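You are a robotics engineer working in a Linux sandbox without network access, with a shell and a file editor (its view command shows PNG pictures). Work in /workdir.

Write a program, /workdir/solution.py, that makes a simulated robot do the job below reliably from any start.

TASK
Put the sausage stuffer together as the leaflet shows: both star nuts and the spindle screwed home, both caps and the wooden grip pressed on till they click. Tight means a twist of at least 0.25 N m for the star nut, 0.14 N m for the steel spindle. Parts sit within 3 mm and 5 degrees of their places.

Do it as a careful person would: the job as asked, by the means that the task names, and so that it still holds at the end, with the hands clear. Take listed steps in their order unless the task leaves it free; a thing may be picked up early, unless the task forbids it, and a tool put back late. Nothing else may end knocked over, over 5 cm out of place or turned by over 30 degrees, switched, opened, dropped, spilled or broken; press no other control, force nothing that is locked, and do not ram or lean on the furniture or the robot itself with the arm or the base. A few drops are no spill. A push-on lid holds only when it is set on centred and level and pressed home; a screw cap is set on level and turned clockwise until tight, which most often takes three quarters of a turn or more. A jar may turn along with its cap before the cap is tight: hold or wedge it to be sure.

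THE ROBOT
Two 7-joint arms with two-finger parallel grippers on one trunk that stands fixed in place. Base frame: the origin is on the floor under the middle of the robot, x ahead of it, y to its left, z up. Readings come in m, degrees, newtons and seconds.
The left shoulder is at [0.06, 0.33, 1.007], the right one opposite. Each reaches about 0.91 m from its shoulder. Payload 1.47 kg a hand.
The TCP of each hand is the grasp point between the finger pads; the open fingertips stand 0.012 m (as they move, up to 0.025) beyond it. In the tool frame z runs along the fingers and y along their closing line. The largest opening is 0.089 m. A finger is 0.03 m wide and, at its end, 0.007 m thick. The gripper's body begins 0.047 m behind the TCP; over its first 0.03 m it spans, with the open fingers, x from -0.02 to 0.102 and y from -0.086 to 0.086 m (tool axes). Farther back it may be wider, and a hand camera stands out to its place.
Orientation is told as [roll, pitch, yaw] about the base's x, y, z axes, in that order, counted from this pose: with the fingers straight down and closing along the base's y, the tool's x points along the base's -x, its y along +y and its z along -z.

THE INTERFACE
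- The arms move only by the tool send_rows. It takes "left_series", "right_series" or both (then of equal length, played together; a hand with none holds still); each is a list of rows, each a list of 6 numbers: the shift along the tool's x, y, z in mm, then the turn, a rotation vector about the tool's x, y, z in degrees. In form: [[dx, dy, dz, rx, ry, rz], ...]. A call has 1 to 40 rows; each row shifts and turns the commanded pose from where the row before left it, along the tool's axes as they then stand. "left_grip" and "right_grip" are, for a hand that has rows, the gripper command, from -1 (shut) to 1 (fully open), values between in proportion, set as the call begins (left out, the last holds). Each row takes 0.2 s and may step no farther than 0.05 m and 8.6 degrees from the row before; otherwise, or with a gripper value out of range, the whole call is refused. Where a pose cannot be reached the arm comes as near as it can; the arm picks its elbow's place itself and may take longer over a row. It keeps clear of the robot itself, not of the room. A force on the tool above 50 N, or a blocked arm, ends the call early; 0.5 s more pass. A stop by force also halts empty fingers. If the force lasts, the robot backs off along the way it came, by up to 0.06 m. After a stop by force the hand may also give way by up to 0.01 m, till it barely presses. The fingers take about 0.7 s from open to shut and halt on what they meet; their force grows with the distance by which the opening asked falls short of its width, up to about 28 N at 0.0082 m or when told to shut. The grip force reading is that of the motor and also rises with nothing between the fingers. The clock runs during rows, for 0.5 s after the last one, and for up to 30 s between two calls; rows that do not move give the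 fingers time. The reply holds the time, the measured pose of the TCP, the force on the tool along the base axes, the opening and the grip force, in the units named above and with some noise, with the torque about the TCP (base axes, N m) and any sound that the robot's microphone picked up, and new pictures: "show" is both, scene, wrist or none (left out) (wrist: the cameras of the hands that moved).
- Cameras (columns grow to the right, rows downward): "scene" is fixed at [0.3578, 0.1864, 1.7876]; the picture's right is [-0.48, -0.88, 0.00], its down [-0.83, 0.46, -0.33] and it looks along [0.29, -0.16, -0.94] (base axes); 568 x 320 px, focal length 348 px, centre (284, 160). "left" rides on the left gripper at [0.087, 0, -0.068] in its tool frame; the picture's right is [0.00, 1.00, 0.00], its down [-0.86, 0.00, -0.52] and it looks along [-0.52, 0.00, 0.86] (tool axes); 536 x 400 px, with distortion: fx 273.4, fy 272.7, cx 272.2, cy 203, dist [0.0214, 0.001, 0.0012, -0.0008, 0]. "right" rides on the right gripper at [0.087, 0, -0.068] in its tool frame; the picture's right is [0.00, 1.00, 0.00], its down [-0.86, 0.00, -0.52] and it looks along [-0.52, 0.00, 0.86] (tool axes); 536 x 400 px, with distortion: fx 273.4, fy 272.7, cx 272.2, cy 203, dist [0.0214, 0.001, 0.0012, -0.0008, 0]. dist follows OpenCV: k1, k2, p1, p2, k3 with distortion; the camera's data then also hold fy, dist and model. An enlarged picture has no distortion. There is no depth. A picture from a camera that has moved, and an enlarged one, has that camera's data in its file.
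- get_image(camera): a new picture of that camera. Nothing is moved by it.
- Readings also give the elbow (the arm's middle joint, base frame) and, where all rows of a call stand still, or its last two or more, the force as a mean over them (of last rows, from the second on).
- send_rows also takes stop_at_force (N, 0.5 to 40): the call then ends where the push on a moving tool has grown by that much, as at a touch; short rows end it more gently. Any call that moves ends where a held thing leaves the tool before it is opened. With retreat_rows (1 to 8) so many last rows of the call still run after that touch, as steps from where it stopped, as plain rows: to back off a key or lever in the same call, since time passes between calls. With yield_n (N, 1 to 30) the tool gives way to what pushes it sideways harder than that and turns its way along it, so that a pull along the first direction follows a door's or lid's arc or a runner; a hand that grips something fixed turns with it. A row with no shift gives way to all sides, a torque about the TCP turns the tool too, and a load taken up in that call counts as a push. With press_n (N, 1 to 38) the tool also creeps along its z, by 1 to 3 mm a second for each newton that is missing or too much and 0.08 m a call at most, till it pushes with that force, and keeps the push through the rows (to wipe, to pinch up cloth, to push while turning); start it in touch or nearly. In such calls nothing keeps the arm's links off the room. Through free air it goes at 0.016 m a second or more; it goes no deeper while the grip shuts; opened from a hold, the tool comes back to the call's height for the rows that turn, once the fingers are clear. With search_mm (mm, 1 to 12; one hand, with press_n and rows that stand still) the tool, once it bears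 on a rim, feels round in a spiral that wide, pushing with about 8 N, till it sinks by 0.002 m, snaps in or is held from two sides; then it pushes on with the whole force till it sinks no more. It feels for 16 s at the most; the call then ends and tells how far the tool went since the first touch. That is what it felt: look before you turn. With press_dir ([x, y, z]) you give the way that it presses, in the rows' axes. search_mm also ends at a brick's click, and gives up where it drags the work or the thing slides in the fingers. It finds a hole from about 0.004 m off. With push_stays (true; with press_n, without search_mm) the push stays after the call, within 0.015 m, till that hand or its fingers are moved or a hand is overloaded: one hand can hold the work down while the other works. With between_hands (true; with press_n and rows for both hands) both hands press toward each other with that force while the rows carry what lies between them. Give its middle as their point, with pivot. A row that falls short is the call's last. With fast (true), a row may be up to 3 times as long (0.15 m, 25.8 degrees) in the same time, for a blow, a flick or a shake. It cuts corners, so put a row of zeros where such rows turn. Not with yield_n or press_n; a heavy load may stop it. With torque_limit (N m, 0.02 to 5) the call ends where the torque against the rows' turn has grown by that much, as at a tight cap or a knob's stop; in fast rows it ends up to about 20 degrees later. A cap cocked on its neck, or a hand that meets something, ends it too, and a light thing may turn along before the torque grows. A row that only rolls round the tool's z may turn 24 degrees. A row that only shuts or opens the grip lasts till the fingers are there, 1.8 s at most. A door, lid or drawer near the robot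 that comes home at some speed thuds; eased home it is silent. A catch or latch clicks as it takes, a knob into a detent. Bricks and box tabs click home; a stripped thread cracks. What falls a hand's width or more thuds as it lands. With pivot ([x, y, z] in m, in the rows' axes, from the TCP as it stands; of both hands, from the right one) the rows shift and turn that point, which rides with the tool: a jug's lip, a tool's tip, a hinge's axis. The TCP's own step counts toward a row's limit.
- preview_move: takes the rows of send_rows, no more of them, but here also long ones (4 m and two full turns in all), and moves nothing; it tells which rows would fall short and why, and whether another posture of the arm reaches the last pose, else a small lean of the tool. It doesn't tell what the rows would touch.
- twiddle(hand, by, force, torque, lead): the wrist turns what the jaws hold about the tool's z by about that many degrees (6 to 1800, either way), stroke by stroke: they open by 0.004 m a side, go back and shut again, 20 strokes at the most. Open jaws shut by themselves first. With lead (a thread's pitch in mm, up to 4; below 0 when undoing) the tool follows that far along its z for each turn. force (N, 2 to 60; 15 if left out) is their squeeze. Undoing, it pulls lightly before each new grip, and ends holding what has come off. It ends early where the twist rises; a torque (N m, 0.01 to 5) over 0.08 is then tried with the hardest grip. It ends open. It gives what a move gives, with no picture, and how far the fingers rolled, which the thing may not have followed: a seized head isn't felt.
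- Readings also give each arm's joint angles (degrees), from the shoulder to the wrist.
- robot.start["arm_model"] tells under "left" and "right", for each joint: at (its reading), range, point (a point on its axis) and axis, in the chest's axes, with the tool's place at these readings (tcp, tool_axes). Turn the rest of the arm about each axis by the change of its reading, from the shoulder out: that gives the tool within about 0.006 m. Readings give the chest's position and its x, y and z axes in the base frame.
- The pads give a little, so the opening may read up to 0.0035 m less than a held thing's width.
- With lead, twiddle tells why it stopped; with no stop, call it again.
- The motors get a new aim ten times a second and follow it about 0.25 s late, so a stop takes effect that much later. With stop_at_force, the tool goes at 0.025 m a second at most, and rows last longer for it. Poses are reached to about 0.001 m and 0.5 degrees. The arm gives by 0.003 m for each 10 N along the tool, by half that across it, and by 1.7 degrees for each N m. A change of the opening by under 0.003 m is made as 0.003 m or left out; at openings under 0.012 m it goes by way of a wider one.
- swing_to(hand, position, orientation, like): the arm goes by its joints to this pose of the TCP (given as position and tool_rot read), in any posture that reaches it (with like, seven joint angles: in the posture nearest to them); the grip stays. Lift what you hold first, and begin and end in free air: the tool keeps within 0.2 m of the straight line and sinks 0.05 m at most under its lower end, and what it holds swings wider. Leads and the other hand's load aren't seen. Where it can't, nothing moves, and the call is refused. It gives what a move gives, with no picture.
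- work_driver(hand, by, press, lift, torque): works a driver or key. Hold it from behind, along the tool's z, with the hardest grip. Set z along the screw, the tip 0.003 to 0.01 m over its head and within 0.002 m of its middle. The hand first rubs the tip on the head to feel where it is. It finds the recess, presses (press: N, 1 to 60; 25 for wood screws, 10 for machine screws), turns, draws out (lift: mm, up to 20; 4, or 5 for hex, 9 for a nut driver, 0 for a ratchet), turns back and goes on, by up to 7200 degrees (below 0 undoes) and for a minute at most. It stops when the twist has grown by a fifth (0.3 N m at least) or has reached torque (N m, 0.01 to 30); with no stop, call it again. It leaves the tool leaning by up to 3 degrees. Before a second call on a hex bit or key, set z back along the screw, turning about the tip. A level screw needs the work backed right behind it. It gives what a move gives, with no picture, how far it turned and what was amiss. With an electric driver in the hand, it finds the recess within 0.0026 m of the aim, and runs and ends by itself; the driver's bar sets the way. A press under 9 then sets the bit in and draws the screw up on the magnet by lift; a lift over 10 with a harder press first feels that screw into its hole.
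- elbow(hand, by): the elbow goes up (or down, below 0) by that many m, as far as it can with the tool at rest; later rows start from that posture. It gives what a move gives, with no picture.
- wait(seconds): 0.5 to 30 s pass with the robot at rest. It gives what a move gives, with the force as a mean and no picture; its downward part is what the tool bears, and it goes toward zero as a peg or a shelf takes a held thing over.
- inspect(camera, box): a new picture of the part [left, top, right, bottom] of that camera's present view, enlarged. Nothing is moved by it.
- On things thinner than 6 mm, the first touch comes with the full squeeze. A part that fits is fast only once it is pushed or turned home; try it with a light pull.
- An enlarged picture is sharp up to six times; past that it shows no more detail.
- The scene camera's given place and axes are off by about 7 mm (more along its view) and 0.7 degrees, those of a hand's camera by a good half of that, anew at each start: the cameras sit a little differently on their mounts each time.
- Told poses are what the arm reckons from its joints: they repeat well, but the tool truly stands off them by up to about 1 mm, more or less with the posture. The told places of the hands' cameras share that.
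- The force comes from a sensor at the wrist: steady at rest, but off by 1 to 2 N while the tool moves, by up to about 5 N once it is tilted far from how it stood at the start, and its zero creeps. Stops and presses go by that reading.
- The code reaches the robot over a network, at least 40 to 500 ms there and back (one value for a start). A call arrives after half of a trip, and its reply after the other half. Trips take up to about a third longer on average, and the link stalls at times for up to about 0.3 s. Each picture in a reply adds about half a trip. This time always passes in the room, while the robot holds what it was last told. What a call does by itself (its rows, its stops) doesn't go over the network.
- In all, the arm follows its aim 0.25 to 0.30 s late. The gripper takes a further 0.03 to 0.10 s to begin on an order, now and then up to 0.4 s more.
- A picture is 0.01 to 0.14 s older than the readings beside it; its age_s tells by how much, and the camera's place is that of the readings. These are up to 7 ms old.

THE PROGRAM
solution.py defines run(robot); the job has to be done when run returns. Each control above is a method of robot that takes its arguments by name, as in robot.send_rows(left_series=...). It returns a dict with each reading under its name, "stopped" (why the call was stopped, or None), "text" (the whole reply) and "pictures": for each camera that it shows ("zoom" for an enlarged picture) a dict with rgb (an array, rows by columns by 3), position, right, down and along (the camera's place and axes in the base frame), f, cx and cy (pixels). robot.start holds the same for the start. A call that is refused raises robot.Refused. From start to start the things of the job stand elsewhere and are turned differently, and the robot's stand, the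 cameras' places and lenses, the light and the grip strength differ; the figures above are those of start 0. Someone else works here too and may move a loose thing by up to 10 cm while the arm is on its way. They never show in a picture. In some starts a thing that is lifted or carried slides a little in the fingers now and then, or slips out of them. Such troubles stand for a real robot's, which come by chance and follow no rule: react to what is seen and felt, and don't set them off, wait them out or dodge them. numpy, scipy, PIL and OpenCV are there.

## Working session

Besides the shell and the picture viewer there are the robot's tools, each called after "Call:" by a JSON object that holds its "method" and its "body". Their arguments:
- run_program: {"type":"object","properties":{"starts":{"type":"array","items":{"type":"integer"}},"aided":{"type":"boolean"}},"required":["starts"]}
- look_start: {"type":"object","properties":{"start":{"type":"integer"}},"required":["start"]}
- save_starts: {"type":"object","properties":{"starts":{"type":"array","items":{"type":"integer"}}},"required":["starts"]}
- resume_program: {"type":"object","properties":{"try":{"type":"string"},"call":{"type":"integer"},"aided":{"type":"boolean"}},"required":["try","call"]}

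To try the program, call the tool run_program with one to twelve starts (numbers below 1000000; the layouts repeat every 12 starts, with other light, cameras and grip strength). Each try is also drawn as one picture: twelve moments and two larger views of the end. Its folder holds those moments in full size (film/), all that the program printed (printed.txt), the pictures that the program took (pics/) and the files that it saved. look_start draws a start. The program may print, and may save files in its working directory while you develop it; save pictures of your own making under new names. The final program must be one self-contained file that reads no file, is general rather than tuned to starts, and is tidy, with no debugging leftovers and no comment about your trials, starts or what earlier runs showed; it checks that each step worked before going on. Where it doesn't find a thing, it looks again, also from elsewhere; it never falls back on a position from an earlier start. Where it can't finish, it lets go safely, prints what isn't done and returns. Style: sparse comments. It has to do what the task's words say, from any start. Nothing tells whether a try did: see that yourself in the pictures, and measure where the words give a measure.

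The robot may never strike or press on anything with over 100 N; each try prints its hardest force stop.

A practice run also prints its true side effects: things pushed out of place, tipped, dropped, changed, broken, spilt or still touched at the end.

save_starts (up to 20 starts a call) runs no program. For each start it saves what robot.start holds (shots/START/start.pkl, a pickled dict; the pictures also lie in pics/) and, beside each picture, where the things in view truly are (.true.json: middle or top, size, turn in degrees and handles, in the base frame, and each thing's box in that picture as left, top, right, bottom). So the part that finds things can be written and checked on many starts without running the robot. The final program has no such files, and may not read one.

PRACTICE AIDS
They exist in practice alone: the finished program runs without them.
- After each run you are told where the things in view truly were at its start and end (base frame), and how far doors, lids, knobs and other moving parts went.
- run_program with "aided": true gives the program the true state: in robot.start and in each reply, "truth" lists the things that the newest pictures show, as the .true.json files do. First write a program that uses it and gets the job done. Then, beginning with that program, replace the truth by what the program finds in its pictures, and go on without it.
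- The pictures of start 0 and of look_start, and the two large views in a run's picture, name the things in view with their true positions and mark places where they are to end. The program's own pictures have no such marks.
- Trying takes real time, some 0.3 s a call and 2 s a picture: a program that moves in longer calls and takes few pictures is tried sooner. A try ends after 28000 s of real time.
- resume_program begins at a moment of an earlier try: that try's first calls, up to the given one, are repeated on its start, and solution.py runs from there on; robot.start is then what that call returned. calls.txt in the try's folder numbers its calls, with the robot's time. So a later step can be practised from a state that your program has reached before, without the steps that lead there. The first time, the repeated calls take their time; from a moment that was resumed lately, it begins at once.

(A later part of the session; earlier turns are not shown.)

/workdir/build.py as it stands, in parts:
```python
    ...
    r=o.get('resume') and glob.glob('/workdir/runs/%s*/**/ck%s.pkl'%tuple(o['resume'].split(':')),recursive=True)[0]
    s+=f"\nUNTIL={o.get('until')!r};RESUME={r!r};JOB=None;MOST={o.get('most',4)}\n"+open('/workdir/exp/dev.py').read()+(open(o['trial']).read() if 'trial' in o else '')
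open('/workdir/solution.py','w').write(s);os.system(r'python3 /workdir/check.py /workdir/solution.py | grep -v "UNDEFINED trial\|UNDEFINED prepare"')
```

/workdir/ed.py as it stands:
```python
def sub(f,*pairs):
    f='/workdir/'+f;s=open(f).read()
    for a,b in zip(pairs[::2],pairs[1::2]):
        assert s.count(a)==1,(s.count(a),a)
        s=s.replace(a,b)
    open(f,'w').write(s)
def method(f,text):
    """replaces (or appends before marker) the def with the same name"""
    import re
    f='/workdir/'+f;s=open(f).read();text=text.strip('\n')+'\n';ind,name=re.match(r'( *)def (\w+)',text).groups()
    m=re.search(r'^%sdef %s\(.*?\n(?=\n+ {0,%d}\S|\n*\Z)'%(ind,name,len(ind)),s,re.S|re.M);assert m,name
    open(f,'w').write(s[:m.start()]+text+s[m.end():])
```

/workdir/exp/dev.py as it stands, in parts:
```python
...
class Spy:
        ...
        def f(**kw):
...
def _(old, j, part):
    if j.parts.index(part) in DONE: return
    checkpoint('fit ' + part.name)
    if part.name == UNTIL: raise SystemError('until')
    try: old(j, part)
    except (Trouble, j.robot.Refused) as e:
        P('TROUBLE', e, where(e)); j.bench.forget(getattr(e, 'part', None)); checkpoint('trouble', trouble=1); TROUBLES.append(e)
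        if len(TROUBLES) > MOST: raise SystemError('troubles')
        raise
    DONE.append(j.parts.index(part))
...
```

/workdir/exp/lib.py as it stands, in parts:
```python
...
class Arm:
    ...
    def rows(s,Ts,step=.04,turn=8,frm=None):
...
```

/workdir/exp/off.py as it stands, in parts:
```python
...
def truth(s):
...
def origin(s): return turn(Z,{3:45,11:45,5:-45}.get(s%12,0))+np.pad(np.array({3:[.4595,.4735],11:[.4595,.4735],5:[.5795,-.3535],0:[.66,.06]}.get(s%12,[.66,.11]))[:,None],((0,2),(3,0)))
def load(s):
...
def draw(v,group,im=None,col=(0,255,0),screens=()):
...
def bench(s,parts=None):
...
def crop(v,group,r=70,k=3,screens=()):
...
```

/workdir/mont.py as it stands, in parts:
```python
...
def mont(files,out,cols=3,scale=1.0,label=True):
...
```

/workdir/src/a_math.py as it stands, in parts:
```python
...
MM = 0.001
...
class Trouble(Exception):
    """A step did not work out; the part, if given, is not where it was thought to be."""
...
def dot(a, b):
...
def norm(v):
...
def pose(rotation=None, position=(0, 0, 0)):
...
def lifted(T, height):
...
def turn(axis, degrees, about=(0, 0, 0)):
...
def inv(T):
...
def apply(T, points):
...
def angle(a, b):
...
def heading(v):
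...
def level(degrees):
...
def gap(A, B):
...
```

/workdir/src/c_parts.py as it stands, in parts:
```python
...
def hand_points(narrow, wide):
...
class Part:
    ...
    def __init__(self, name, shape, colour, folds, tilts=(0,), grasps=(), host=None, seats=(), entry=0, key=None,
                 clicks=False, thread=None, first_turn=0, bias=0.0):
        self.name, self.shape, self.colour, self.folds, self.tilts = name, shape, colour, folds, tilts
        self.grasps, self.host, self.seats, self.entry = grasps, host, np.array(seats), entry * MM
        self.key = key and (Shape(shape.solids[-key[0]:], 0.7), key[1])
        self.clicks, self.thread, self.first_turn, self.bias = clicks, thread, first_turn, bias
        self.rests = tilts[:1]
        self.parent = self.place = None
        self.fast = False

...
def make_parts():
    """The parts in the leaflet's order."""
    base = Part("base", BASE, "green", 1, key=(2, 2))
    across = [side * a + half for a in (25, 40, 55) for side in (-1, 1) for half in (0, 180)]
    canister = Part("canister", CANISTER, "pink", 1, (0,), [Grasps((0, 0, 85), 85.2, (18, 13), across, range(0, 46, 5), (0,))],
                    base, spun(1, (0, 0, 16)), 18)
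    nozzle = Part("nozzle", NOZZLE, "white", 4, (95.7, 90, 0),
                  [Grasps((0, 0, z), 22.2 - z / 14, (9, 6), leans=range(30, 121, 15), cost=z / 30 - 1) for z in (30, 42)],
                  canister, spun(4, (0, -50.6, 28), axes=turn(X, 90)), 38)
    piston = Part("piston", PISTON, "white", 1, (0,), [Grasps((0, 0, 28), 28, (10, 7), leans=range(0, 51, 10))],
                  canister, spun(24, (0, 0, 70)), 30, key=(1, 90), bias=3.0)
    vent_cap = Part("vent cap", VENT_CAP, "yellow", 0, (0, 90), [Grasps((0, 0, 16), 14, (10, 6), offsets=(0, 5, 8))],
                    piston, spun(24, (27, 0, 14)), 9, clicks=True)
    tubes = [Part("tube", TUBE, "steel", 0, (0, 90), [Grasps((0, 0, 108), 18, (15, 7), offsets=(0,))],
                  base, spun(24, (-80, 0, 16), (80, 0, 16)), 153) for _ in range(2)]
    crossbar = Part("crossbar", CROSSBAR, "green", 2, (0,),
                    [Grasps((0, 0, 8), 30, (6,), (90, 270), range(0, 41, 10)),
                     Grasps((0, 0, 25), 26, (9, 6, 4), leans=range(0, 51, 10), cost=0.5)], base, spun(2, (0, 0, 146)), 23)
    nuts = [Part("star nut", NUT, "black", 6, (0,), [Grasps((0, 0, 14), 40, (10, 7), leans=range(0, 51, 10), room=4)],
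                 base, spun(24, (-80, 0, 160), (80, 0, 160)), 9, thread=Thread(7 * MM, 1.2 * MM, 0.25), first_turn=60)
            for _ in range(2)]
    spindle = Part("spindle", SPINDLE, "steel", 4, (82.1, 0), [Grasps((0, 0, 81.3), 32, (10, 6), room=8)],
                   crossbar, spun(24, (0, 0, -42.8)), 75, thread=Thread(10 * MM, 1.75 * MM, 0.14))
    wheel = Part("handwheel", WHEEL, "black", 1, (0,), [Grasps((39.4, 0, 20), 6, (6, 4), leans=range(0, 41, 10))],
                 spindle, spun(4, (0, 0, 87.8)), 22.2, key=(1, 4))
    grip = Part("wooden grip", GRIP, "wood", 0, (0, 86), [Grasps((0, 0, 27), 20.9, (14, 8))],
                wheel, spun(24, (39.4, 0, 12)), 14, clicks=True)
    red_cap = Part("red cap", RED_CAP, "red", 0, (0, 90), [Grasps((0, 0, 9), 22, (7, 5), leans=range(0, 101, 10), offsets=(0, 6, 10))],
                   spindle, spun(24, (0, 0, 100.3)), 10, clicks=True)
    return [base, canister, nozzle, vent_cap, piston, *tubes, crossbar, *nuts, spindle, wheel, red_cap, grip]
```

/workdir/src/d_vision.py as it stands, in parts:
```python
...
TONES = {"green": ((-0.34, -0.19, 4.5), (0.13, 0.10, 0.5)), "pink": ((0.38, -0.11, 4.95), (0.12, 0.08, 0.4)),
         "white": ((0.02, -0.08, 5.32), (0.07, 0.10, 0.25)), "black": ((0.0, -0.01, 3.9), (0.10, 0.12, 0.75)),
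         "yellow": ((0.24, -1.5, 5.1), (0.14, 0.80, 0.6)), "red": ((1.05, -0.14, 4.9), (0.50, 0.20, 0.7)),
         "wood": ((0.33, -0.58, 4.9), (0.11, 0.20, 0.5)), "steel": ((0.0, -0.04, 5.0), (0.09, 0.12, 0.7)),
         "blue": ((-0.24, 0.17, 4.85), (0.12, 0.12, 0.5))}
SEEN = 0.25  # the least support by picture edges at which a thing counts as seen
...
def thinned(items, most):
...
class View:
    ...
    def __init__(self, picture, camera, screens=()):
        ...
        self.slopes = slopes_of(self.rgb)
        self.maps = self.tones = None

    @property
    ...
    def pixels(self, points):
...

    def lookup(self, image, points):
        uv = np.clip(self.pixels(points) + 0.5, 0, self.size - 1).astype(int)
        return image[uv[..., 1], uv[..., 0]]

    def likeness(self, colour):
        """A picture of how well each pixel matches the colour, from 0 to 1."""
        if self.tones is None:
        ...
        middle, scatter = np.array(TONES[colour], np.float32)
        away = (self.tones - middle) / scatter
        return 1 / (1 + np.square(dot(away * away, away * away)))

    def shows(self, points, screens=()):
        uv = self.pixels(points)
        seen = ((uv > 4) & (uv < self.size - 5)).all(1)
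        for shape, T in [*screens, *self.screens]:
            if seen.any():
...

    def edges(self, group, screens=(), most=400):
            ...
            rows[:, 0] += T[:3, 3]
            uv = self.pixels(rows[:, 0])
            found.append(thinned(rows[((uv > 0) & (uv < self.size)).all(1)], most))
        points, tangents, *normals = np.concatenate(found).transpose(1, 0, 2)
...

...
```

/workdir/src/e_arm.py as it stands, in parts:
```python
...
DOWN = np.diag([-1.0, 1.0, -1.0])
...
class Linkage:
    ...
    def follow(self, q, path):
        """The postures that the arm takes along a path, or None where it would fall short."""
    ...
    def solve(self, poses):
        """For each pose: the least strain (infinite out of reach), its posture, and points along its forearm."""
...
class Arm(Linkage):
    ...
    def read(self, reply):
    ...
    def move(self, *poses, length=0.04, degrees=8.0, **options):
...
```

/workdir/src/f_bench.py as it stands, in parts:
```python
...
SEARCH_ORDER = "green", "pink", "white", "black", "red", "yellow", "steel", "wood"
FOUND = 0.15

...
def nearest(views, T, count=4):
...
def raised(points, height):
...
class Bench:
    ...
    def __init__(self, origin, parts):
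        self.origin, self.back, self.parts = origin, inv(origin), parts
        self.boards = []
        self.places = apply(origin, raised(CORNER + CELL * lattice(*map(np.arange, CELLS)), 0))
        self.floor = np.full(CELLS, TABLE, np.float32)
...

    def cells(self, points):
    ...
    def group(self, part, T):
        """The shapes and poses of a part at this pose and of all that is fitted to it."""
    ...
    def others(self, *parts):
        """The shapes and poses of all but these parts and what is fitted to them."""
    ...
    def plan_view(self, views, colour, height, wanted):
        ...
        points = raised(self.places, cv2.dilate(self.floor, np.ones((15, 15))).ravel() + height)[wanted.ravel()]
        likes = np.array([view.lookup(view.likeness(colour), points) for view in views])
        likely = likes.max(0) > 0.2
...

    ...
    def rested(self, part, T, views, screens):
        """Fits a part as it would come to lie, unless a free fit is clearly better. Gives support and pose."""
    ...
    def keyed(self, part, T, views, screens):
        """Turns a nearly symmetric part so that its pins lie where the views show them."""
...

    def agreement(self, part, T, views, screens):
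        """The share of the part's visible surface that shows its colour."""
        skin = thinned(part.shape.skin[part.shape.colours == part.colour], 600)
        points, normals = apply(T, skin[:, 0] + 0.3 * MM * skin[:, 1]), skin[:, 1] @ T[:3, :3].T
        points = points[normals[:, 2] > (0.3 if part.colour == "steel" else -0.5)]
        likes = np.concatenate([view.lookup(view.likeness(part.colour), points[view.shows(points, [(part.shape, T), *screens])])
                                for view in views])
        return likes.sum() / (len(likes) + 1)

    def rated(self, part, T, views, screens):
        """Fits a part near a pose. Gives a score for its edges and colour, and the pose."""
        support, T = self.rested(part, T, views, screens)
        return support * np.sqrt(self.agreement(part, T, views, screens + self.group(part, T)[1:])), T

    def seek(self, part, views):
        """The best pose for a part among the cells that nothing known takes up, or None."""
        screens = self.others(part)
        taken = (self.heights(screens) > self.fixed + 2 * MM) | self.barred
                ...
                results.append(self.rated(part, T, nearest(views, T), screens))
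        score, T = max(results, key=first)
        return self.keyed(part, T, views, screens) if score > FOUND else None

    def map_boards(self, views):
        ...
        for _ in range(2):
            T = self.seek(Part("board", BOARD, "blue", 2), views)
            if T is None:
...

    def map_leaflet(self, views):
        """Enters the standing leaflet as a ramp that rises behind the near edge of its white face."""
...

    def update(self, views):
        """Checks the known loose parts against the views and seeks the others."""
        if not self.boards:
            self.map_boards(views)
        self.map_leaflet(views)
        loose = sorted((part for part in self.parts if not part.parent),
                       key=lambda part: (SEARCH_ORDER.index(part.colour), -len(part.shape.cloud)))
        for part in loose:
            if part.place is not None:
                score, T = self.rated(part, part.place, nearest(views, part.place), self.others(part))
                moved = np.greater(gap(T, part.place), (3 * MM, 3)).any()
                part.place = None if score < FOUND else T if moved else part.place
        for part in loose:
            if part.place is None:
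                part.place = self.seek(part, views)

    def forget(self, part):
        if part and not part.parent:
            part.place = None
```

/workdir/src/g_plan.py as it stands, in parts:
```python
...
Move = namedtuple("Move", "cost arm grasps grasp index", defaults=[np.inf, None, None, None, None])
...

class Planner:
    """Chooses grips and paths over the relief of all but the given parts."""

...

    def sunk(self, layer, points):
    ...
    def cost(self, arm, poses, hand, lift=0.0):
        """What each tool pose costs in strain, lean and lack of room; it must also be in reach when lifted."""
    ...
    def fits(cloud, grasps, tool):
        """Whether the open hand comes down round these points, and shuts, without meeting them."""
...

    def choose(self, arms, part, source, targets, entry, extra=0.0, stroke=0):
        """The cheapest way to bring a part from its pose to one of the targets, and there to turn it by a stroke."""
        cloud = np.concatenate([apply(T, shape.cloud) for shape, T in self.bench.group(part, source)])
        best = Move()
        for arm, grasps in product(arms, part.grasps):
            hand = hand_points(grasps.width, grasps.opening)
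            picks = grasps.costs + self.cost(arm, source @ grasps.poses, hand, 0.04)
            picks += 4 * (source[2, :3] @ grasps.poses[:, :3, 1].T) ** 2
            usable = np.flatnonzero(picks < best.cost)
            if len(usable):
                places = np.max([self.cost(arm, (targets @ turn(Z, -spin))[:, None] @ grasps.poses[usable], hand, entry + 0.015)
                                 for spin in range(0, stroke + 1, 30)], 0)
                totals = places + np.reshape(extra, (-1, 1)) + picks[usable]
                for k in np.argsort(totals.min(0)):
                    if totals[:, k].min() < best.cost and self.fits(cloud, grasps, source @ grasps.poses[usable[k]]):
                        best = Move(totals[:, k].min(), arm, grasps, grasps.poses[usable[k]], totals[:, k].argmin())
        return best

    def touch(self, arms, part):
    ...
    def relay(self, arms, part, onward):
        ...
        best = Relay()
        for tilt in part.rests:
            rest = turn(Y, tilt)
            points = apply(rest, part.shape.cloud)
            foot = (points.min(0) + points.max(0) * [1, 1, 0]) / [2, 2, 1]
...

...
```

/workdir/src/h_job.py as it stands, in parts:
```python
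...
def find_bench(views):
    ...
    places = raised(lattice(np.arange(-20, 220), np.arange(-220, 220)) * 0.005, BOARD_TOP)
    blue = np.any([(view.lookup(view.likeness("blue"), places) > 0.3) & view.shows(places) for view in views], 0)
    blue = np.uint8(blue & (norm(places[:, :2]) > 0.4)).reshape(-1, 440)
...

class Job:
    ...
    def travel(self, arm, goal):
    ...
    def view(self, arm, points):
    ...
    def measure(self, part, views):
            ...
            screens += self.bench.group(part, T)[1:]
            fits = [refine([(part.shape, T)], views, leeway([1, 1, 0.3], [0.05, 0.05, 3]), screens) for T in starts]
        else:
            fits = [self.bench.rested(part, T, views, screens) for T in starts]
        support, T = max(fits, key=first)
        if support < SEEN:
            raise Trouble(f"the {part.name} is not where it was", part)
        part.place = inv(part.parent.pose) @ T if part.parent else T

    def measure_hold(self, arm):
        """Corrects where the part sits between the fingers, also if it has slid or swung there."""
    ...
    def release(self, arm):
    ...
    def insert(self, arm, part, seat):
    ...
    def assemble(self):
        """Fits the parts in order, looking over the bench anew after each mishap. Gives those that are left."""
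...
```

View /workdir/v/a.png

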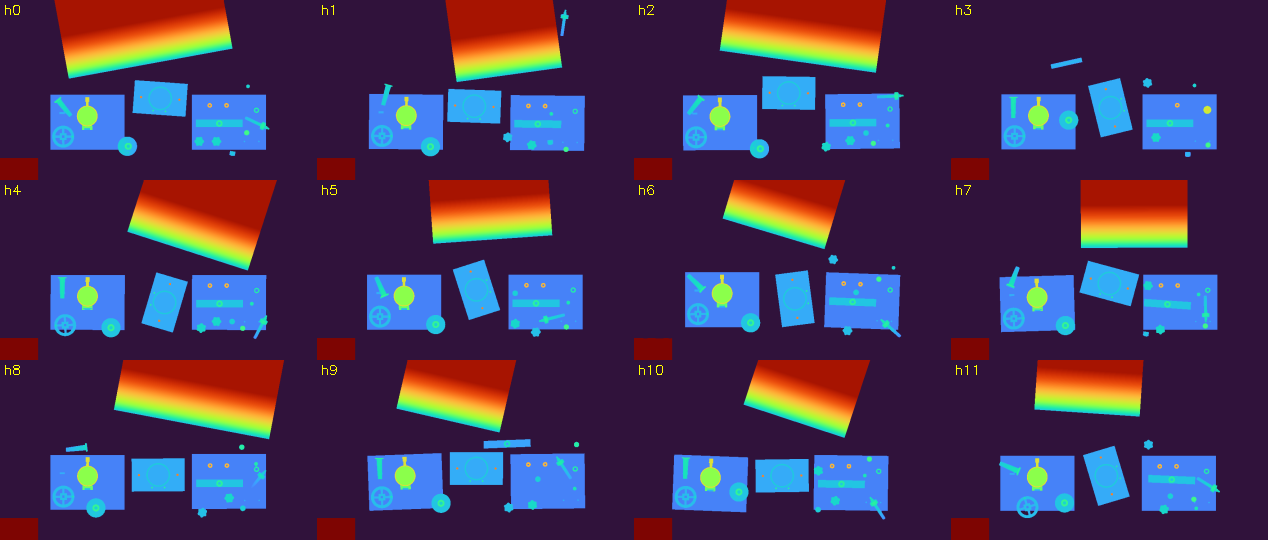

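View /workdir/v/b.png

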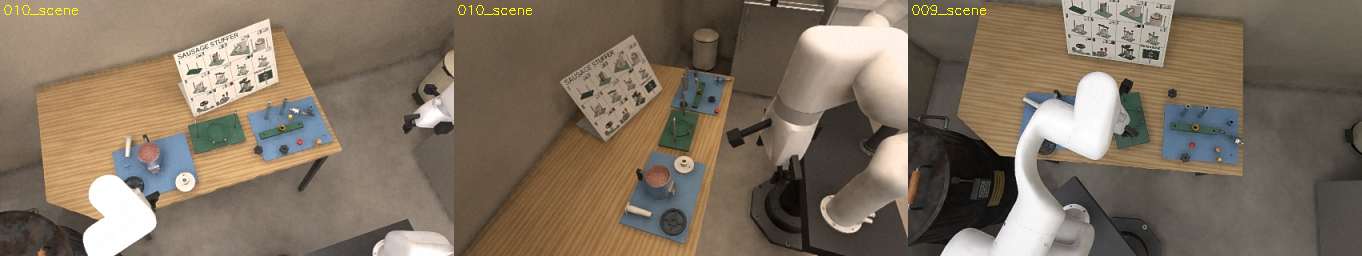

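```bash
cd /workdir && cat > /tmp/e.py <<'EOF'
import sys,re; sys.path.insert(0,'/workdir')
from ed import *
sub('src/d_vision.py','''(0.12, 0.12, 0.5))}''','''(0.12, 0.12, 0.5)), "table": ((0.18, -0.36, 4.9), (0.09, 0.18, 0.7))}''',
'''        self.maps = self.tones = None
''','''        self.maps = self.tones = None
''','''    def likeness(self, colour):
        """A picture of how well each pixel matches the colour, from 0 to 1."""''','''    def likeness(self, colour, points):
        """How well the picture matches the colour at each point, from 0 to 1."""''','away = (self.tones - middle) / scatter','''uv = np.clip(self.pixels(points) + 0.5, 0, self.size - 1).astype(int)
        away = (self.tones[uv[:, 1], uv[:, 0]] - middle) / scatter''','''    def lookup(self, image, points):
        uv = np.clip(self.pixels(points) + 0.5, 0, self.size - 1).astype(int)
        return image[uv[..., 1], uv[..., 0]]

''','')
sub('src/f_bench.py','view.lookup(view.likeness(colour), points)','view.likeness(colour, points)',
'''        score, T = max(results, key=first)
        return self.keyed(part, T, views, screens) if score > FOUND else None''','''        score, T = max(results, key=first)
        return (score, self.keyed(part, T, views, screens)) if score else (0.0, None)''','"""The best pose for a part among the cells that nothing known takes up, or None."""','"""The best score and pose for a part among the cells that nothing known takes up."""',
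'"blue", 2), views)','"blue", 2), views)[1]','        self.boards = []\n','        self.boards, self.misses = [], []\n')
method('src/f_bench.py','''
    def agreement(self, part, T, views, screens):
        """How far the part's surface shows its colour, and the ground round it that of table, board or base."""
        def share(colours, points):
            seen = [points[view.shows(points, self.group(part, T) + screens)] for view in views]
            likes = np.concatenate([np.max([view.likeness(c, p) for c in colours], 0) for view, p in zip(views, seen)])
            return likes.sum() / (len(likes) + 1)

        skin = thinned(part.shape.skin[part.shape.colours == part.colour], 600)
        points, normals = apply(T, skin[:, 0] + 0.3 * MM * skin[:, 1]), skin[:, 1] @ T[:3, :3].T
        ground = points + 12 * MM * level(137.5 * np.arange(len(points)))
        bare = share(("table", "blue", "green"), raised(ground, self.floor[self.cells(ground)]))
        own = share([part.colour], points[normals[:, 2] > (0.3 if part.colour == "steel" else -0.5)])
        return np.sqrt(own) * min(bare / 0.7, 1) ** 2
''')
method('src/f_bench.py','''
    def rated(self, part, T, views, screens):
        """Fits a part near a pose. Gives a score, 0 if too poor and lower where a close look missed it, and the pose."""
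        support, T = self.rested(part, T, views, screens)
        score = support * self.agreement(part, T, views, screens)
        misses = sum(name == part.name and norm(spot - apply(T, part.shape.middle)) < 0.02 for name, spot in self.misses)
        return score * (score > FOUND) * 0.5 ** misses, T
''')
method('src/f_bench.py','''
    def update(self, views):
        """Seeks all loose parts; a known one keeps its pose unless the views speak clearly against it."""
        if not self.boards:
            self.map_boards(views)
        self.map_leaflet(views)
        loose = sorted((part for part in self.parts if not part.parent),
                       key=lambda part: (SEARCH_ORDER.index(part.colour), -len(part.shape.cloud)))
        known = {part: self.rated(part, part.place, nearest(views, part.place), self.others(part))[0]
                 for part in loose if part.place is not None}
        for part, score in known.items():
            part.place = part.place if score else None
        for part in loose:
            score, T = self.seek(part, views)
            part.place = T if score > 1.3 * known.get(part, 0) else part.place
''')
method('src/f_bench.py','''
    def forget(self, part):
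        if part and not part.parent:
            self.misses.append((part.name, apply(part.pose, part.shape.middle)))
''')
sub('src/f_bench.py','def forget','def doubt','FOUND = 0.15','FOUND = 0.13')
sub('src/h_job.py','view.lookup(view.likeness("blue"), places)','view.likeness("blue", places)','bench.forget','bench.doubt',
'''for T in starts]
        support, T = max(fits, key=first)
''','''for T in starts]
            other = self.bench.seek(part, views)[1] if len(views) > 1 and max(fits, key=first)[0] < 0.45 else None
            if other is not None:
                support, other = self.bench.rested(part, other, views, screens)
                if support > max(1.2 * max(fits, key=first)[0], SEEN):
                    part.place = other
                    raise Trouble(f"the {part.name} lies otherwise than it seemed")
        support, T = max(fits, key=first)
''','''        if support < SEEN:
            raise Trouble(f"the {part.name} is not where it was", part)
        part.place = inv(part.parent.pose) @ T if part.parent else T''','''        if support < (SEEN if len(views) > 1 else SEEN / 2):
            raise Trouble(f"the {part.name} is not where it was", part)
        if support > SEEN:
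            part.place = inv(part.parent.pose) @ T if part.parent else T''')
sub('exp/dev.py',"j.bench.forget(getattr(e, 'part', None)); ","")
EOF
python3 /tmp/e.py; cat > exp/dry.py <<'EOF'
"""kinematic dry run: dry.py layout[:seed] ...   (seed: one loose thing is moved by up to 10 cm)"""
exec(open('/workdir/exp/off.py').read())
import traceback
cv2.setNumThreads(1)
LOG=[];S=dict(rows=0)
def note(t):
    if t not in LOG[-2:]: LOG.append(t)
def run_(a,path,opening=None,**o):
    if opening is not None: a.width=opening if opening else (S['w']*MM if a.room else 0)
    if not len(path): return None
    ps=np.array([a.aim,*path]);k=3 if o.get('fast') else 1
    assert all(gap(A,B)[0]<=.05*k and gap(A,B)[1]<=8.6*k for A,B in zip(ps,ps[1:])),'row too long'
    S['rows']+=len(path)+3.5
    if opening is None and S.get('strokes',0)<6:
        q=a.follow(a.q,path);fn=[f.name for f in traceback.extract_stack() if f.filename.endswith('h_job.py')][-1]
        if q is None:
            c,q,_=a.solve(np.array(path));note(f'!SHORT({fn}{"" if np.isfinite(c).all() else " far"})');q=q[np.isfinite(c)]
        if len(q): a.q=q[-1]
        if J.bench.boards:
            pl=Planner(J.bench,a.held,S.get('part') if a.room or fn in('straddle','rise','push_home') else None);d=pl.sunk(pl.heights,apply(np.array(path),hand_points(*[round(a.width/MM)]*2))).max()
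            if d>0: note(f'!HIT({fn} {d*1e3:.0f})')
    a.aim=a.tool=path[-1]
    if o.get('torque_limit') and not a.held:
        S['strokes']=S.get('strokes',0)+1
        if S['part'].place[2,3]-S['part'].seats[0][2,3]<1e-5: note(f"x{S.pop('strokes')}");return 'torque'
def call_(a,c,position,orientation,like):
    a.aim=a.tool=pose(Rotation.from_euler('xyz',orientation,degrees=True).as_matrix()@DOWN,position);a.q=np.radians(like)*a.signs;note('swing');return dict(stopped=None)
Arm.run,Arm.call,Arm.settle=run_,call_,lambda a:None
Job.view=lambda *a:[];Job.measure=Job.measure_hold=Job.check=lambda *a:None
Job.press=Job.holds_fast=Job.tighten=lambda *a:True
Job.lower=lambda j,a,T,short:a.move(lifted(T,short-2.5*MM)@inv(a.hold))
Job.survey=lambda j:setattr(j,'surveys',1)
def wrap(cls,name,f):
    old=getattr(cls,name);setattr(cls,name,lambda *a,**k:f(old,*a,**k))
def tilt(T): return f'{angle(T[:3,2],-Z):.0f}'
def _h(old,j,p,m):
    if m.arm: S['w']=m.grasps.width;S['part']=p;note(f'{m.arm.side[0]}{m.cost:.1f} t{tilt(p.pose@m.grasp)}')
    return old(j,p,m)
def _f(old,j,p):
    t=time.time();LOG.append('|'+p.name[:4])
    try: old(j,p)
    except Trouble as e:
        note(f'!!{e}');a=j.active
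        if not p.parent: p.parent,p.place=p.host,[s for s in p.seats if not any(o.parent and o.name==p.name and gap(o.place,s)[0]<.02 for o in j.parts)][0]
        if a: a.held=a.room=None
    if time.time()-t>25: note(f'({time.time()-t:.0f}s)')
def _s(old,j,a,T):
    note('set'+tilt(T@inv(a.hold)));j.travel(a,lifted(T,.015)@inv(a.hold));a.move(T@inv(a.hold));a.held.place=T;j.release(a)
wrap(Job,'hover',_h);wrap(Job,'fit',_f);wrap(Job,'insert',lambda old,j,a,*x:(note('in'+tilt(a.aim)),old(j,a,*x)));wrap(Job,'set_down',_s)
def job(s):
    global J
    class R: start=pickle.load(open(f'/workdir/shots/{s}/start.pkl','rb'));Refused=KeyError
    J=Job(R);J.bench=bench(s,J.parts);J.bench.misses=[];J.arms=[a for a in J.arms if norm((a.shoulder-J.bench.origin[:3,3])[:2])<.8]
    for a in J.arms: a.aim=a.tool=a.rest;a.q=a.solve(a.rest)[1][0]
    return J
if __name__=='__main__':
  for arg in sys.argv[1:]:
    s=int(arg.split(':')[0]);job(s);LOG.clear();S['rows']=0;t=time.time()
    J.assemble();print(arg,*LOG,f"|| sim {S['rows']*.2:.0f}s cpu {time.time()-t:.0f}s",flush=True)
EOF
export OMP_NUM_THREADS=1 OPENBLAS_NUM_THREADS=1; (python3 exp/t6.py 026_start121 3 8 026_start130 > o1.txt 2>&1 & python3 exp/dry.py 4 0 5 > o2.txt 2>&1; wait); cat o1.txt o2.txt
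```

```text
026_start121 bias [-0.8  1.3 -0.1] leaflet True 61s  base .43; cani .30/.17; nozz .41; vent .21; pist .47; tube .34/.23; tube .34/.23; cros .32; star .38; star .35; spin .25; hand .38; red  .28 <<[-2.   1.5 -3.1] tilt 103/0 yaw 85>>; wood .21;
3 bias [ 0.   0.9 -0. ] leaflet False 55s  base .47; cani .33/.20; nozz .35/.35 <<[244.4  -3.8  22.1] tilt 69/0 yaw 103>>; vent .42 <<[-1.   1.5 -0. ] tilt 0/0 yaw 3>>; pist .51; tube .49/.49 <<[-156.   397.8  -57.6] tilt 83/0 yaw 7>>; tube .46/.24 <<[-0.8  1.1  0. ] tilt 0/0 yaw 90>>; cros .37; star .30; star .30; spin .44; hand .36; red  .28 <<[-1.5  0.6 -3.5] tilt 80/86 yaw 63>>; wood .22;
8 bias [-0.  -0.5 -0. ] leaflet True 53s  base .37; cani .38/.24; nozz .31/.25; vent .21/.13 <<[-1.5  1.4  3.4] tilt 1/0 yaw -59>>; pist .46; tube .29; tube .24; cros .27; star .29; star .28 <<[3.  0.  0.1] tilt 0/0 yaw -179>>; spin .27/.27 <<[  3.2  -5.4 -10.8] tilt 79/82 yaw -75>>; hand .43; red  .33 <<[ 3.5 -0.6 -0. ] tilt 0/0 yaw -22>>; wood .19/.18 <<[-2.  -0.2 -0. ] tilt 0/0 yaw 30>>;
026_start130 bias [ 1.   0.7 -0.1] leaflet True 59s  base .42; cani .32/.26; nozz .28; vent .24; pist .51; tube .50/.18; tube .46/.20; cros .34; star .39; star .37; spin .24 <<[ 3.4 -0.5  0.3] tilt 76/76 yaw -121>>; hand .40; red  .37; wood .26;
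4 |cani l0.0 t0 in0 |nozz l1.0 t0 in0 |vent l0.0 t0 set0 r3.3 t2 l1.6 t0 in0 |pist l1.7 t0 in0 |tube r1.8 t15 in15 |tube l2.0 t30 swing in30 |cros r1.2 t10 in10 |star l0.0 t0 in0 l0.3 t0 x10 |star l0.8 t10 in10 l2.3 t30 x19 |spin r4.8 t31 swing in45 l2.8 t0 x10 |hand l0.0 t0 in0 |red  l1.5 t10 in10 |wood l0.7 t15 in15 || sim 1017s cpu 40s
0 |cani l2.9 t15 in15 |nozz l2.7 t21 in15 |vent r0.2 t9 set0 r2.3 t15 in15 |pist r2.9 t30 in30 |tube r2.0 t30 in30 |tube l2.3 t30 in30 |cros l1.9 t20 in20 |star l1.2 t10 in10 l2.0 t20 x19 |star r1.5 t20 in20 r1.4 t20 x36 |spin r5.1 t37 in45 l5.9 t45 x19 |hand l0.7 t10 in10 |red  !!no hand reaches the red cap |wood r2.0 t30 in30 || sim 1044s cpu 33s
5 |cani r1.8 t15 in15 |nozz !!no hand reaches the nozzle |vent r0.0 t0 set0 r1.7 t0 in0 |pist r0.6 t0 in0 |tube r1.5 t0 in0 |tube r1.5 t0 in0 |cros r0.6 t0 in0 |star r0.7 t10 in10 r0.3 t0 x10 |star r4.7 t27 in30 r0.3 t0 x10 |spin r6.4 t13 in75 r2.7 t0 x10 |hand r1.0 t20 in20 |red  r0.6 t0 in0 |wood r1.6 t30 in30 || sim 853s cpu 47s
```

```bash
cd /workdir && cat > /tmp/a.py <<'EOF'
exec(open('/workdir/exp/off.py').read())
vs,log=load(3);b=bench(3);ims=[]
for v in vs[1:4]:
    ims.append(draw(v,[(p.shape,p.pose) for p in b.parts if p.name in('nozzle','tube')]))
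for v in vs[1:4]:
    v.likeness('white',np.zeros((1,3)));o=[]
    for c in('white','table','steel'):
        m,s=np.array(TONES[c]);a=(v.tones-m)/s;o.append(1/(1+np.square(dot(a*a,a*a))))
    ims.append(np.uint8(np.dstack(o)*255))
mont(ims,'v/a.png',3,.42)
EOF
python3 /tmp/a.py
```

```text
(no output)
```

View /workdir/v/a.png

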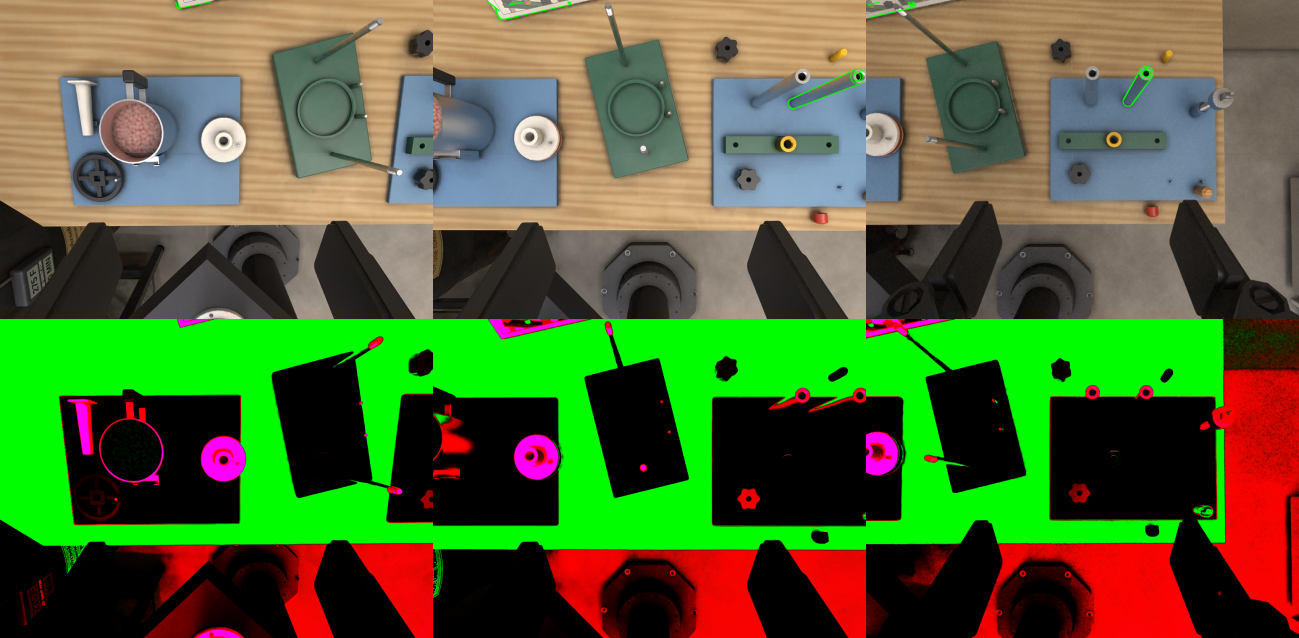

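```bash
cd /workdir && cat > /tmp/e.py <<'EOF'
import sys,re; sys.path.insert(0,'/workdir')
from ed import *
sub('src/f_bench.py','''        bare = share(("table", "blue", "green"), raised(ground, self.floor[self.cells(ground)]))
''','''        ground = raised(ground, self.floor[self.cells(ground)])
        bare = share(("table", "blue", "green"), ground) * max(view.frames(ground).mean() for view in views)
''')
sub('src/d_vision.py','''    def shows(self, points, screens=()):
        uv = self.pixels(points)
        seen = ((uv > 4) & (uv < self.size - 5)).all(1)
''','''    def frames(self, points):
        uv = self.pixels(points)
        return ((uv > 4) & (uv < self.size - 5)).all(1)

    def shows(self, points, screens=()):
        seen = self.frames(points)
''','''            uv = self.pixels(rows[:, 0])
            found.append(thinned(rows[((uv > 0) & (uv < self.size)).all(1)], most))''','''            found.append(thinned(rows[self.frames(rows[:, 0])], most))''')
EOF
python3 /tmp/e.py; cat > exp/why.py <<'EOF'
__name__='x';exec(open('/workdir/exp/dry.py').read())
s,i=map(int,sys.argv[1:3]);job(s);p=J.parts[i]
for q in J.parts[1:i]: q.parent,q.place=q.host,[s for s in q.seats if not any(o.parent and o.name==q.name and gap(o.place,s)[0]<.02 for o in J.parts)][0]
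pl=Planner(J.bench,p);print(p.name,p.pose[:3,3]*1e3,p.pose[:3,2],'host',p.host.pose[:3,3]*1e3,heading(p.host.pose[:3,0]))
cloud=apply(p.pose,p.shape.cloud)
for a in J.arms:
  for g in p.grasps:
    hand=hand_points(g.width,g.opening);pk=pl.cost(a,p.pose@g.poses,hand,.04);u=np.flatnonzero(np.isfinite(pk))
    ok=[k for k in u if pl.fits(cloud,g,p.pose@g.poses[k])]
    def D(k): G=g.poses[k];return f'{angle(G[:3,2],-Z):.0f}/{G[2,3]*1e3:.0f}'
    print(a.side,'pick',len(u),'fits',len(ok),sorted({D(k) for k in ok}))
    pc=pl.cost(a,(p.host.pose@p.seats)[:,None]@g.poses[:len(g.poses)//(24 if not p.folds else 4)],hand,p.entry+.015).min(0)
    print(' place',sorted({D(k) for k in np.flatnonzero(np.isfinite(pc))}))
EOF
python3 exp/why.py 0 12; python3 exp/why.py 5 2;  python3 exp/why.py 7 2
```

```text
red cap [ 538.01 -250.76  730.99] [-0.98  0.17  0.  ] host [759.14  51.75 822.97] -94.07590005017452
right pick 30 fits 30 ['100/12', '100/16', '50/14', '60/10', '70/6', '90/15', '90/19']
 place ['30/30', '40/30', '50/29', '60/27', '70/24', '70/25', '80/22']
left pick 6 fits 6 ['50/14', '60/10', '70/6']
 place ['20/27', '20/28', '20/29', '20/30', '30/30', '40/30', '50/29', '60/27', '70/24', '70/25', '80/22']
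nozzle [ 863.9  -103.97  747.42] [ 0.92 -0.36 -0.13] host [ 612.33 -393.69  735.78] -27.205946872695282
right pick 0 fits 0 []
 place ['30/39', '30/42', '30/46', '45/38', '45/41', '45/43', '45/46', '45/48', '60/37', '60/39', '60/44', '60/45', '75/34', '75/35', '75/41', '90/30', '90/37']
right pick 0 fits 0 []
 place ['105/37', '105/38', '105/44', '105/45', '30/51', '30/54', '30/58', '45/48', '45/50', '45/53', '45/55', '45/58', '45/60', '60/43', '60/45', '60/49', '60/51', '60/56', '60/57', '75/39', '75/40', '75/46', '75/47', '75/53', '90/35', '90/42', '90/49']
nozzle [725.53 522.14 744.99] [ 0.92 -0.36 -0.18] host [737.9  109.52 735.88] -105.15625129234436
right pick 0 fits 0 []
 place ['30/39', '30/42', '30/43', '30/46', '30/49', '45/38', '45/41', '45/43', '45/46', '45/48', '60/37', '60/39', '60/44', '60/45', '75/34', '75/35', '75/41', '90/30', '90/37']
right pick 0 fits 0 []
 place ['30/51', '30/54', '30/55', '30/58', '30/61', '45/48', '45/50', '45/53', '45/55', '45/58', '45/60', '60/43', '60/45', '60/49', '60/51', '60/56', '60/57', '75/39', '75/40', '75/46', '75/47', '75/53', '90/35', '90/42', '90/49']
left pick 14 fits 10 ['105/25', '105/26', '105/32', '105/33', '120/27']
 place ['30/39', '30/42', '30/43', '30/46', '30/49', '45/38', '45/41', '45/43', '45/46', '45/48', '60/37', '60/39', '60/44', '60/45', '75/34', '75/35', '75/41', '90/30', '90/37']
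left pick 8 fits 6 ['105/37', '105/44', '120/39']
 place ['105/37', '105/38', '105/44', '105/45', '30/51', '30/54', '30/55', '30/58', '30/61', '45/48', '45/50', '45/53', '45/55', '45/58', '45/60', '60/43', '60/45', '60/49', '60/51', '60/56', '60/57', '75/39', '75/40', '75/46', '75/47', '75/53', '90/35', '90/42', '90/49']
```

```bash
cd /workdir && cat > /tmp/e.py <<'EOF'
import sys,re; sys.path.insert(0,'/workdir')
from ed import *
method('src/g_plan.py','''
    def choose(self, arms, part, source, targets, entry, extra=0.0, stroke=0):
        """The cheapest way to bring a part from its pose to one of the targets, and there to turn it by a stroke."""
        cloud = np.concatenate([apply(T, shape.cloud) for shape, T in self.bench.group(part, source)])
        best = Move()
        for arm, grasps in product(arms, part.grasps):
            hand, poses = hand_points(grasps.width, grasps.opening), turn(Z, roll_of(source)) @ grasps.poses
            picks = grasps.costs + self.cost(arm, source @ poses, hand, 0.04) + 4 * (poses[:, :3, 1] @ source[2, :3]) ** 2
            usable = np.flatnonzero(picks < best.cost)
            if len(usable):
                places = np.max([self.cost(arm, (targets @ turn(Z, -spin))[:, None] @ poses[usable], hand, entry + 0.015)
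                                 for spin in range(0, stroke + 1, 30)], 0)
                totals = places + np.reshape(extra, (-1, 1)) + picks[usable]
                for k in np.argsort(totals.min(0)):
                    if totals[:, k].min() < best.cost and self.fits(cloud, grasps, source @ poses[usable[k]]):
                        best = Move(totals[:, k].min(), arm, grasps, poses[usable[k]], totals[:, k].argmin())
        return best
''')
sub('src/g_plan.py','''class Planner:''','''def roll_of(T):
    """Which side of a lying part is down, in degrees about its own axis."""
    return heading(-T[2, :3]) if abs(T[2, 2]) < 0.7 else 0.0


class Planner:''','''        for tilt in part.rests:
            rest = turn(Y, tilt)
''','''        facet = 360 / (part.folds or 360)
        for tilt in part.rests:
            rest = turn(Y, tilt) @ turn(Z, -facet * round(roll_of(part.pose) / facet))
''')
sub('src/c_parts.py','first_turn=0, bias=0.0):','first_turn=0, bias=0.0, propped=()):','self.folds, self.tilts = name, shape, colour, folds, tilts','self.folds = name, shape, colour, folds','self.rests = tilts[:1]','self.rests, self.tilts = tilts, tilts + propped',
'(95.7, 90, 0)','(95.7, 0)','axes=turn(X, 90)), 38)','axes=turn(X, 90)), 38, propped=(90,))','(82.1, 0)','(82.1,)','1.75 * MM, 0.14))','1.75 * MM, 0.14), propped=(0,))','leans=range(30, 121, 15), cost=z','leans=range(30, 151, 15), cost=z')
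EOF
python3 /tmp/e.py; export OMP_NUM_THREADS=1 OPENBLAS_NUM_THREADS=1; python3 exp/t6.py 3;  (python3 exp/dry.py 0 1 2 3 5 > o1.txt 2>&1 & python3 exp/dry.py 6 7 8 9 10 11 > o2.txt 2>&1; wait); cat o1.txt o2.txt
```

```text
3 bias [ 0.  1. -0.] leaflet False 54s  base .47; cani .33/.20; nozz .35/.35 <<[244.3  -3.8  22.1] tilt 69/0 yaw 103>>; vent .42 <<[-1.   1.5 -0. ] tilt 0/0 yaw 3>>; pist .51; tube .53/.53 <<[-153.6  402.2  -64. ] tilt 90/0 yaw -77>>; tube .44/.24 <<[-0.9  1.1  0. ] tilt 0/0 yaw 86>>; cros .37; star .30; star .30; spin .44/.26; hand .36; red  .28 <<[-1.5  0.6 -3.5] tilt 80/86 yaw 63>>; wood .23;
0 |cani l2.9 t15 in15 |nozz l2.7 t21 in15 |vent r0.2 t9 set0 r2.3 t15 in15 |pist r2.9 t30 in30 |tube r2.0 t30 in30 |tube l2.3 t30 in30 |cros l1.9 t20 in20 |star l1.2 t10 in10 l2.0 t20 x19 |star r1.5 t20 in20 r1.4 t20 x36 |spin r4.9 t22 in60 l5.9 t45 x19 |hand l0.7 t10 in10 |red  l5.9 t10 in80 |wood r2.0 t30 in30 || sim 1072s cpu 25s
1 |cani l0.1 t0 in0 |nozz l3.5 t14 set21 l0.7 t6 in0 |vent l0.0 t0 set0 r5.4 t30 in30 |pist l1.0 t0 in0 |tube l2.0 t30 in30 |tube r2.0 t30 in30 |cros l1.7 t20 in20 |star l0.1 t0 in0 l0.5 t0 x13 |star l1.7 t13 in10 l1.7 t20 x19 |spin r5.4 t7 in75 l3.2 t15 x19 |hand l0.1 t0 in0 |red  r13.1 t3 set10 swing l4.8 t10 in80 (49s) |wood l0.8 t15 in15 || sim 1085s cpu 86s
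2 |cani l1.5 t15 in15 |nozz l0.7 t6 in0 |vent l0.1 t9 set0 r1.5 t3 in0 |pist l2.4 t30 in30 |tube l2.0 t30 in30 |tube r3.1 t45 in45 |cros l1.7 t20 in20 |star l1.3 t20 in20 l2.3 t30 x19 |star l2.5 t30 in30 l2.2 t30 x36 |spin r5.8 t7 in75 l5.3 t30 x19 |hand l0.4 t10 in10 |red  l2.4 t20 in20 |wood l0.7 t15 in15 || sim 1083s cpu 24s
3 |cani l0.1 t0 in0 |nozz l4.3 t25 in52 |vent l0.2 t0 set0 l2.4 t15 in15 |pist l0.8 t0 in0 |tube l4.8 t0 in90 |tube l1.5 t0 in0 |cros l0.3 t0 in0 |star l0.0 t0 in0 l0.4 t0 x10 |star l0.1 t0 in0 l0.4 t0 x10 |spin l1.9 t15 in15 l2.7 t0 x10 |hand l0.4 t0 in0 |red  l4.3 t0 in80 |wood l0.3 t0 in0 || sim 883s cpu 47s
5 |cani r1.8 t15 in15 |nozz !!no hand reaches the nozzle |vent r0.0 t0 set0 r1.7 t0 in0 |pist r0.6 t0 in0 |tube r1.5 t0 in0 |tube r1.5 t0 in0 |cros r0.6 t0 in0 |star r0.7 t10 in10 r0.3 t0 x10 |star r4.7 t27 in30 r0.3 t0 x10 |spin r5.9 t37 in45 r2.7 t0 x10 |hand r1.0 t20 in20 |red  r0.6 t0 in0 |wood r1.5 t30 in30 || sim 841s cpu 53s
6 |cani l0.0 t0 in0 |nozz l1.7 t6 in0 |vent l0.0 t0 set0 r1.9 t15 in15 |pist l0.6 t0 in0 |tube r1.8 t15 in15 |tube l2.0 t30 in30 |cros r1.5 t10 in10 |star l1.7 t23 in20 l1.3 t20 !SHORT(screw) x19 |star r2.6 t30 in30 l0.3 t0 x10 |spin r4.7 t31 in45 l2.8 t0 x10 |hand l0.0 t0 in0 |red  r2.3 t20 in20 |wood r0.7 t15 in15 || sim 1021s cpu 35s
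7 |cani l0.2 t5 in5 |nozz l5.0 t5 in15 |vent l0.0 t0 set0 r1.5 t0 in0 |pist l1.9 t10 in10 |tube l2.0 t30 in30 |tube l3.1 t45 in45 |cros l1.3 t10 in10 |star r1.4 t20 in20 l1.5 t20 x19 |star l0.6 t10 in10 l1.3 t20 x19 |spin r5.5 t8 in75 l3.8 t15 x19 |hand l0.2 t10 in10 |red  l4.9 t10 in80 |wood l1.4 t30 swing in30 || sim 1048s cpu 28s
8 |cani l0.0 t0 in0 |nozz l5.0 t16 in15 |vent l0.0 t0 set0 r2.4 t1 in0 |pist l0.7 t0 in0 |tube r2.0 t15 in15 |tube l2.0 t30 in30 |cros l1.7 t20 in20 |star l1.3 t12 in10 l0.4 t0 x10 |star l0.6 t10 in10 x19 |spin !!no hand reaches the spindle |hand l0.0 t0 in0 |red  l1.9 t10 in10 |wood r1.0 t15 in15 || sim 786s cpu 44s
9 |cani l0.1 t0 in0 |nozz l0.9 t0 in0 |vent l0.0 t0 set0 r1.8 t15 in15 |pist l0.7 t0 in0 |tube l2.0 t30 in30 |tube r3.1 t45 swing in45 |cros r2.5 t30 in30 |star l0.0 t0 in0 l0.5 t0 x10 |star l1.0 t13 in10 l1.5 t20 x19 |spin r6.3 t6 in75 l3.1 t15 x19 |hand l0.0 t0 in0 |red  l2.4 t20 in20 |wood r1.4 t30 !SHORT(travel) swing in30 || sim 1014s cpu 30s
10 |cani l0.0 t0 in0 |nozz l1.0 t0 in0 |vent l0.0 t0 set0 r2.2 t15 in15 |pist l0.7 t0 in0 |tube r1.9 t15 in15 |tube l2.0 t30 in30 |cros l1.7 t20 in20 |star r1.0 t10 in10 l0.7 t10 x19 |star l0.0 t0 in0 l0.4 t0 x10 |spin r4.8 t31 in45 l2.9 t0 x10 |hand l0.0 t0 in0 |red  l0.7 t0 in0 |wood r0.7 t15 in15 || sim 994s cpu 35s
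11 |cani l0.1 t0 in0 |nozz l3.4 t21 in15 |vent l0.8 t20 set20 l1.5 t0 in0 |pist l0.7 t0 in0 |tube l1.4 t0 in0 |tube l1.6 t0 in0 |cros l0.3 t0 in0 |star l0.0 t0 in0 l0.3 t0 x10 |star l0.1 t0 in0 l0.5 t0 x10 |spin l5.9 t8 in90 l2.7 t0 x10 |hand l0.4 t10 in10 |red  l0.6 t0 in0 |wood l0.3 t0 in0 || sim 881s cpu 50s
```

```bash
cd /workdir && python3 exp/why.py 5 2 | grep -v place; cat > /tmp/a.py <<'EOF'
__name__='x';exec(open('/workdir/exp/dry.py').read())
job(5);p=J.parts[2];pl=Planner(J.bench,p,J.parts[1]);a=J.arms[0]
print(truth(5)['white nozzle'])
for g in p.grasps:
    P=p.pose@turn(Z,roll_of(p.pose))@g.poses;c=a.solve(P)[0];c2=a.solve(lifted(P,.04))[0];d=pl.sunk(pl.layers[0],apply(P,hand_points(g.width,g.opening)))
    for k in sorted(np.flatnonzero(np.isfinite(c)),key=lambda k:d[k])[:5]: print(f'{c[k]:.1f} {c2[k]:.1f} sunk {d[k]*1e3:.1f} tilt {tilt(P[k])} close {P[k][2,1]:.2f} lean {angle(g.poses[k][:3,2],-Z):.0f}',pl.fits(apply(p.pose,p.shape.cloud),g,P[k]))
vs,_=load(5);mont([crop(v,[(p.shape,p.pose)],90,2) for v in nearest(vs,p.pose,3)],'v/a.png',3)
EOF
python3 /tmp/a.py
```

```text
nozzle [ 863.9  -103.97  747.42] [ 0.92 -0.36 -0.13] host [ 612.33 -393.69  735.78] -27.205946872695282
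right pick 0 fits 0 []
right pick 0 fits 0 []
[{'name': 'white nozzle', 'centre': [0.903, -0.12, 0.742], 'size': [0.034, 0.087, 0.034], 'yaw': 67.0, 'tilt': 17, 'foot_top_z': [0.715, 0.769], 'box': [247, 321, 267, 352]}]
1.0 0.5 sunk 1.6 tilt 54 close -0.26 lean 150 False
1.2 0.6 sunk 3.4 tilt 54 close -0.26 lean 150 False
0.9 0.6 sunk 5.0 tilt 46 close 0.50 lean 135 False
0.8 0.5 sunk 5.0 tilt 46 close -0.50 lean 135 False
1.6 1.3 sunk 5.7 tilt 57 close -0.50 lean 150 False
1.8 1.1 sunk 7.1 tilt 57 close -0.50 lean 150 False
2.0 1.2 sunk 8.8 tilt 57 close -0.50 lean 150 False
1.6 1.2 sunk 9.1 tilt 54 close -0.70 lean 135 False
1.7 1.2 sunk 9.1 tilt 54 close 0.70 lean 135 False
1.4 0.8 sunk 10.0 tilt 46 close 0.50 lean 135 False
```

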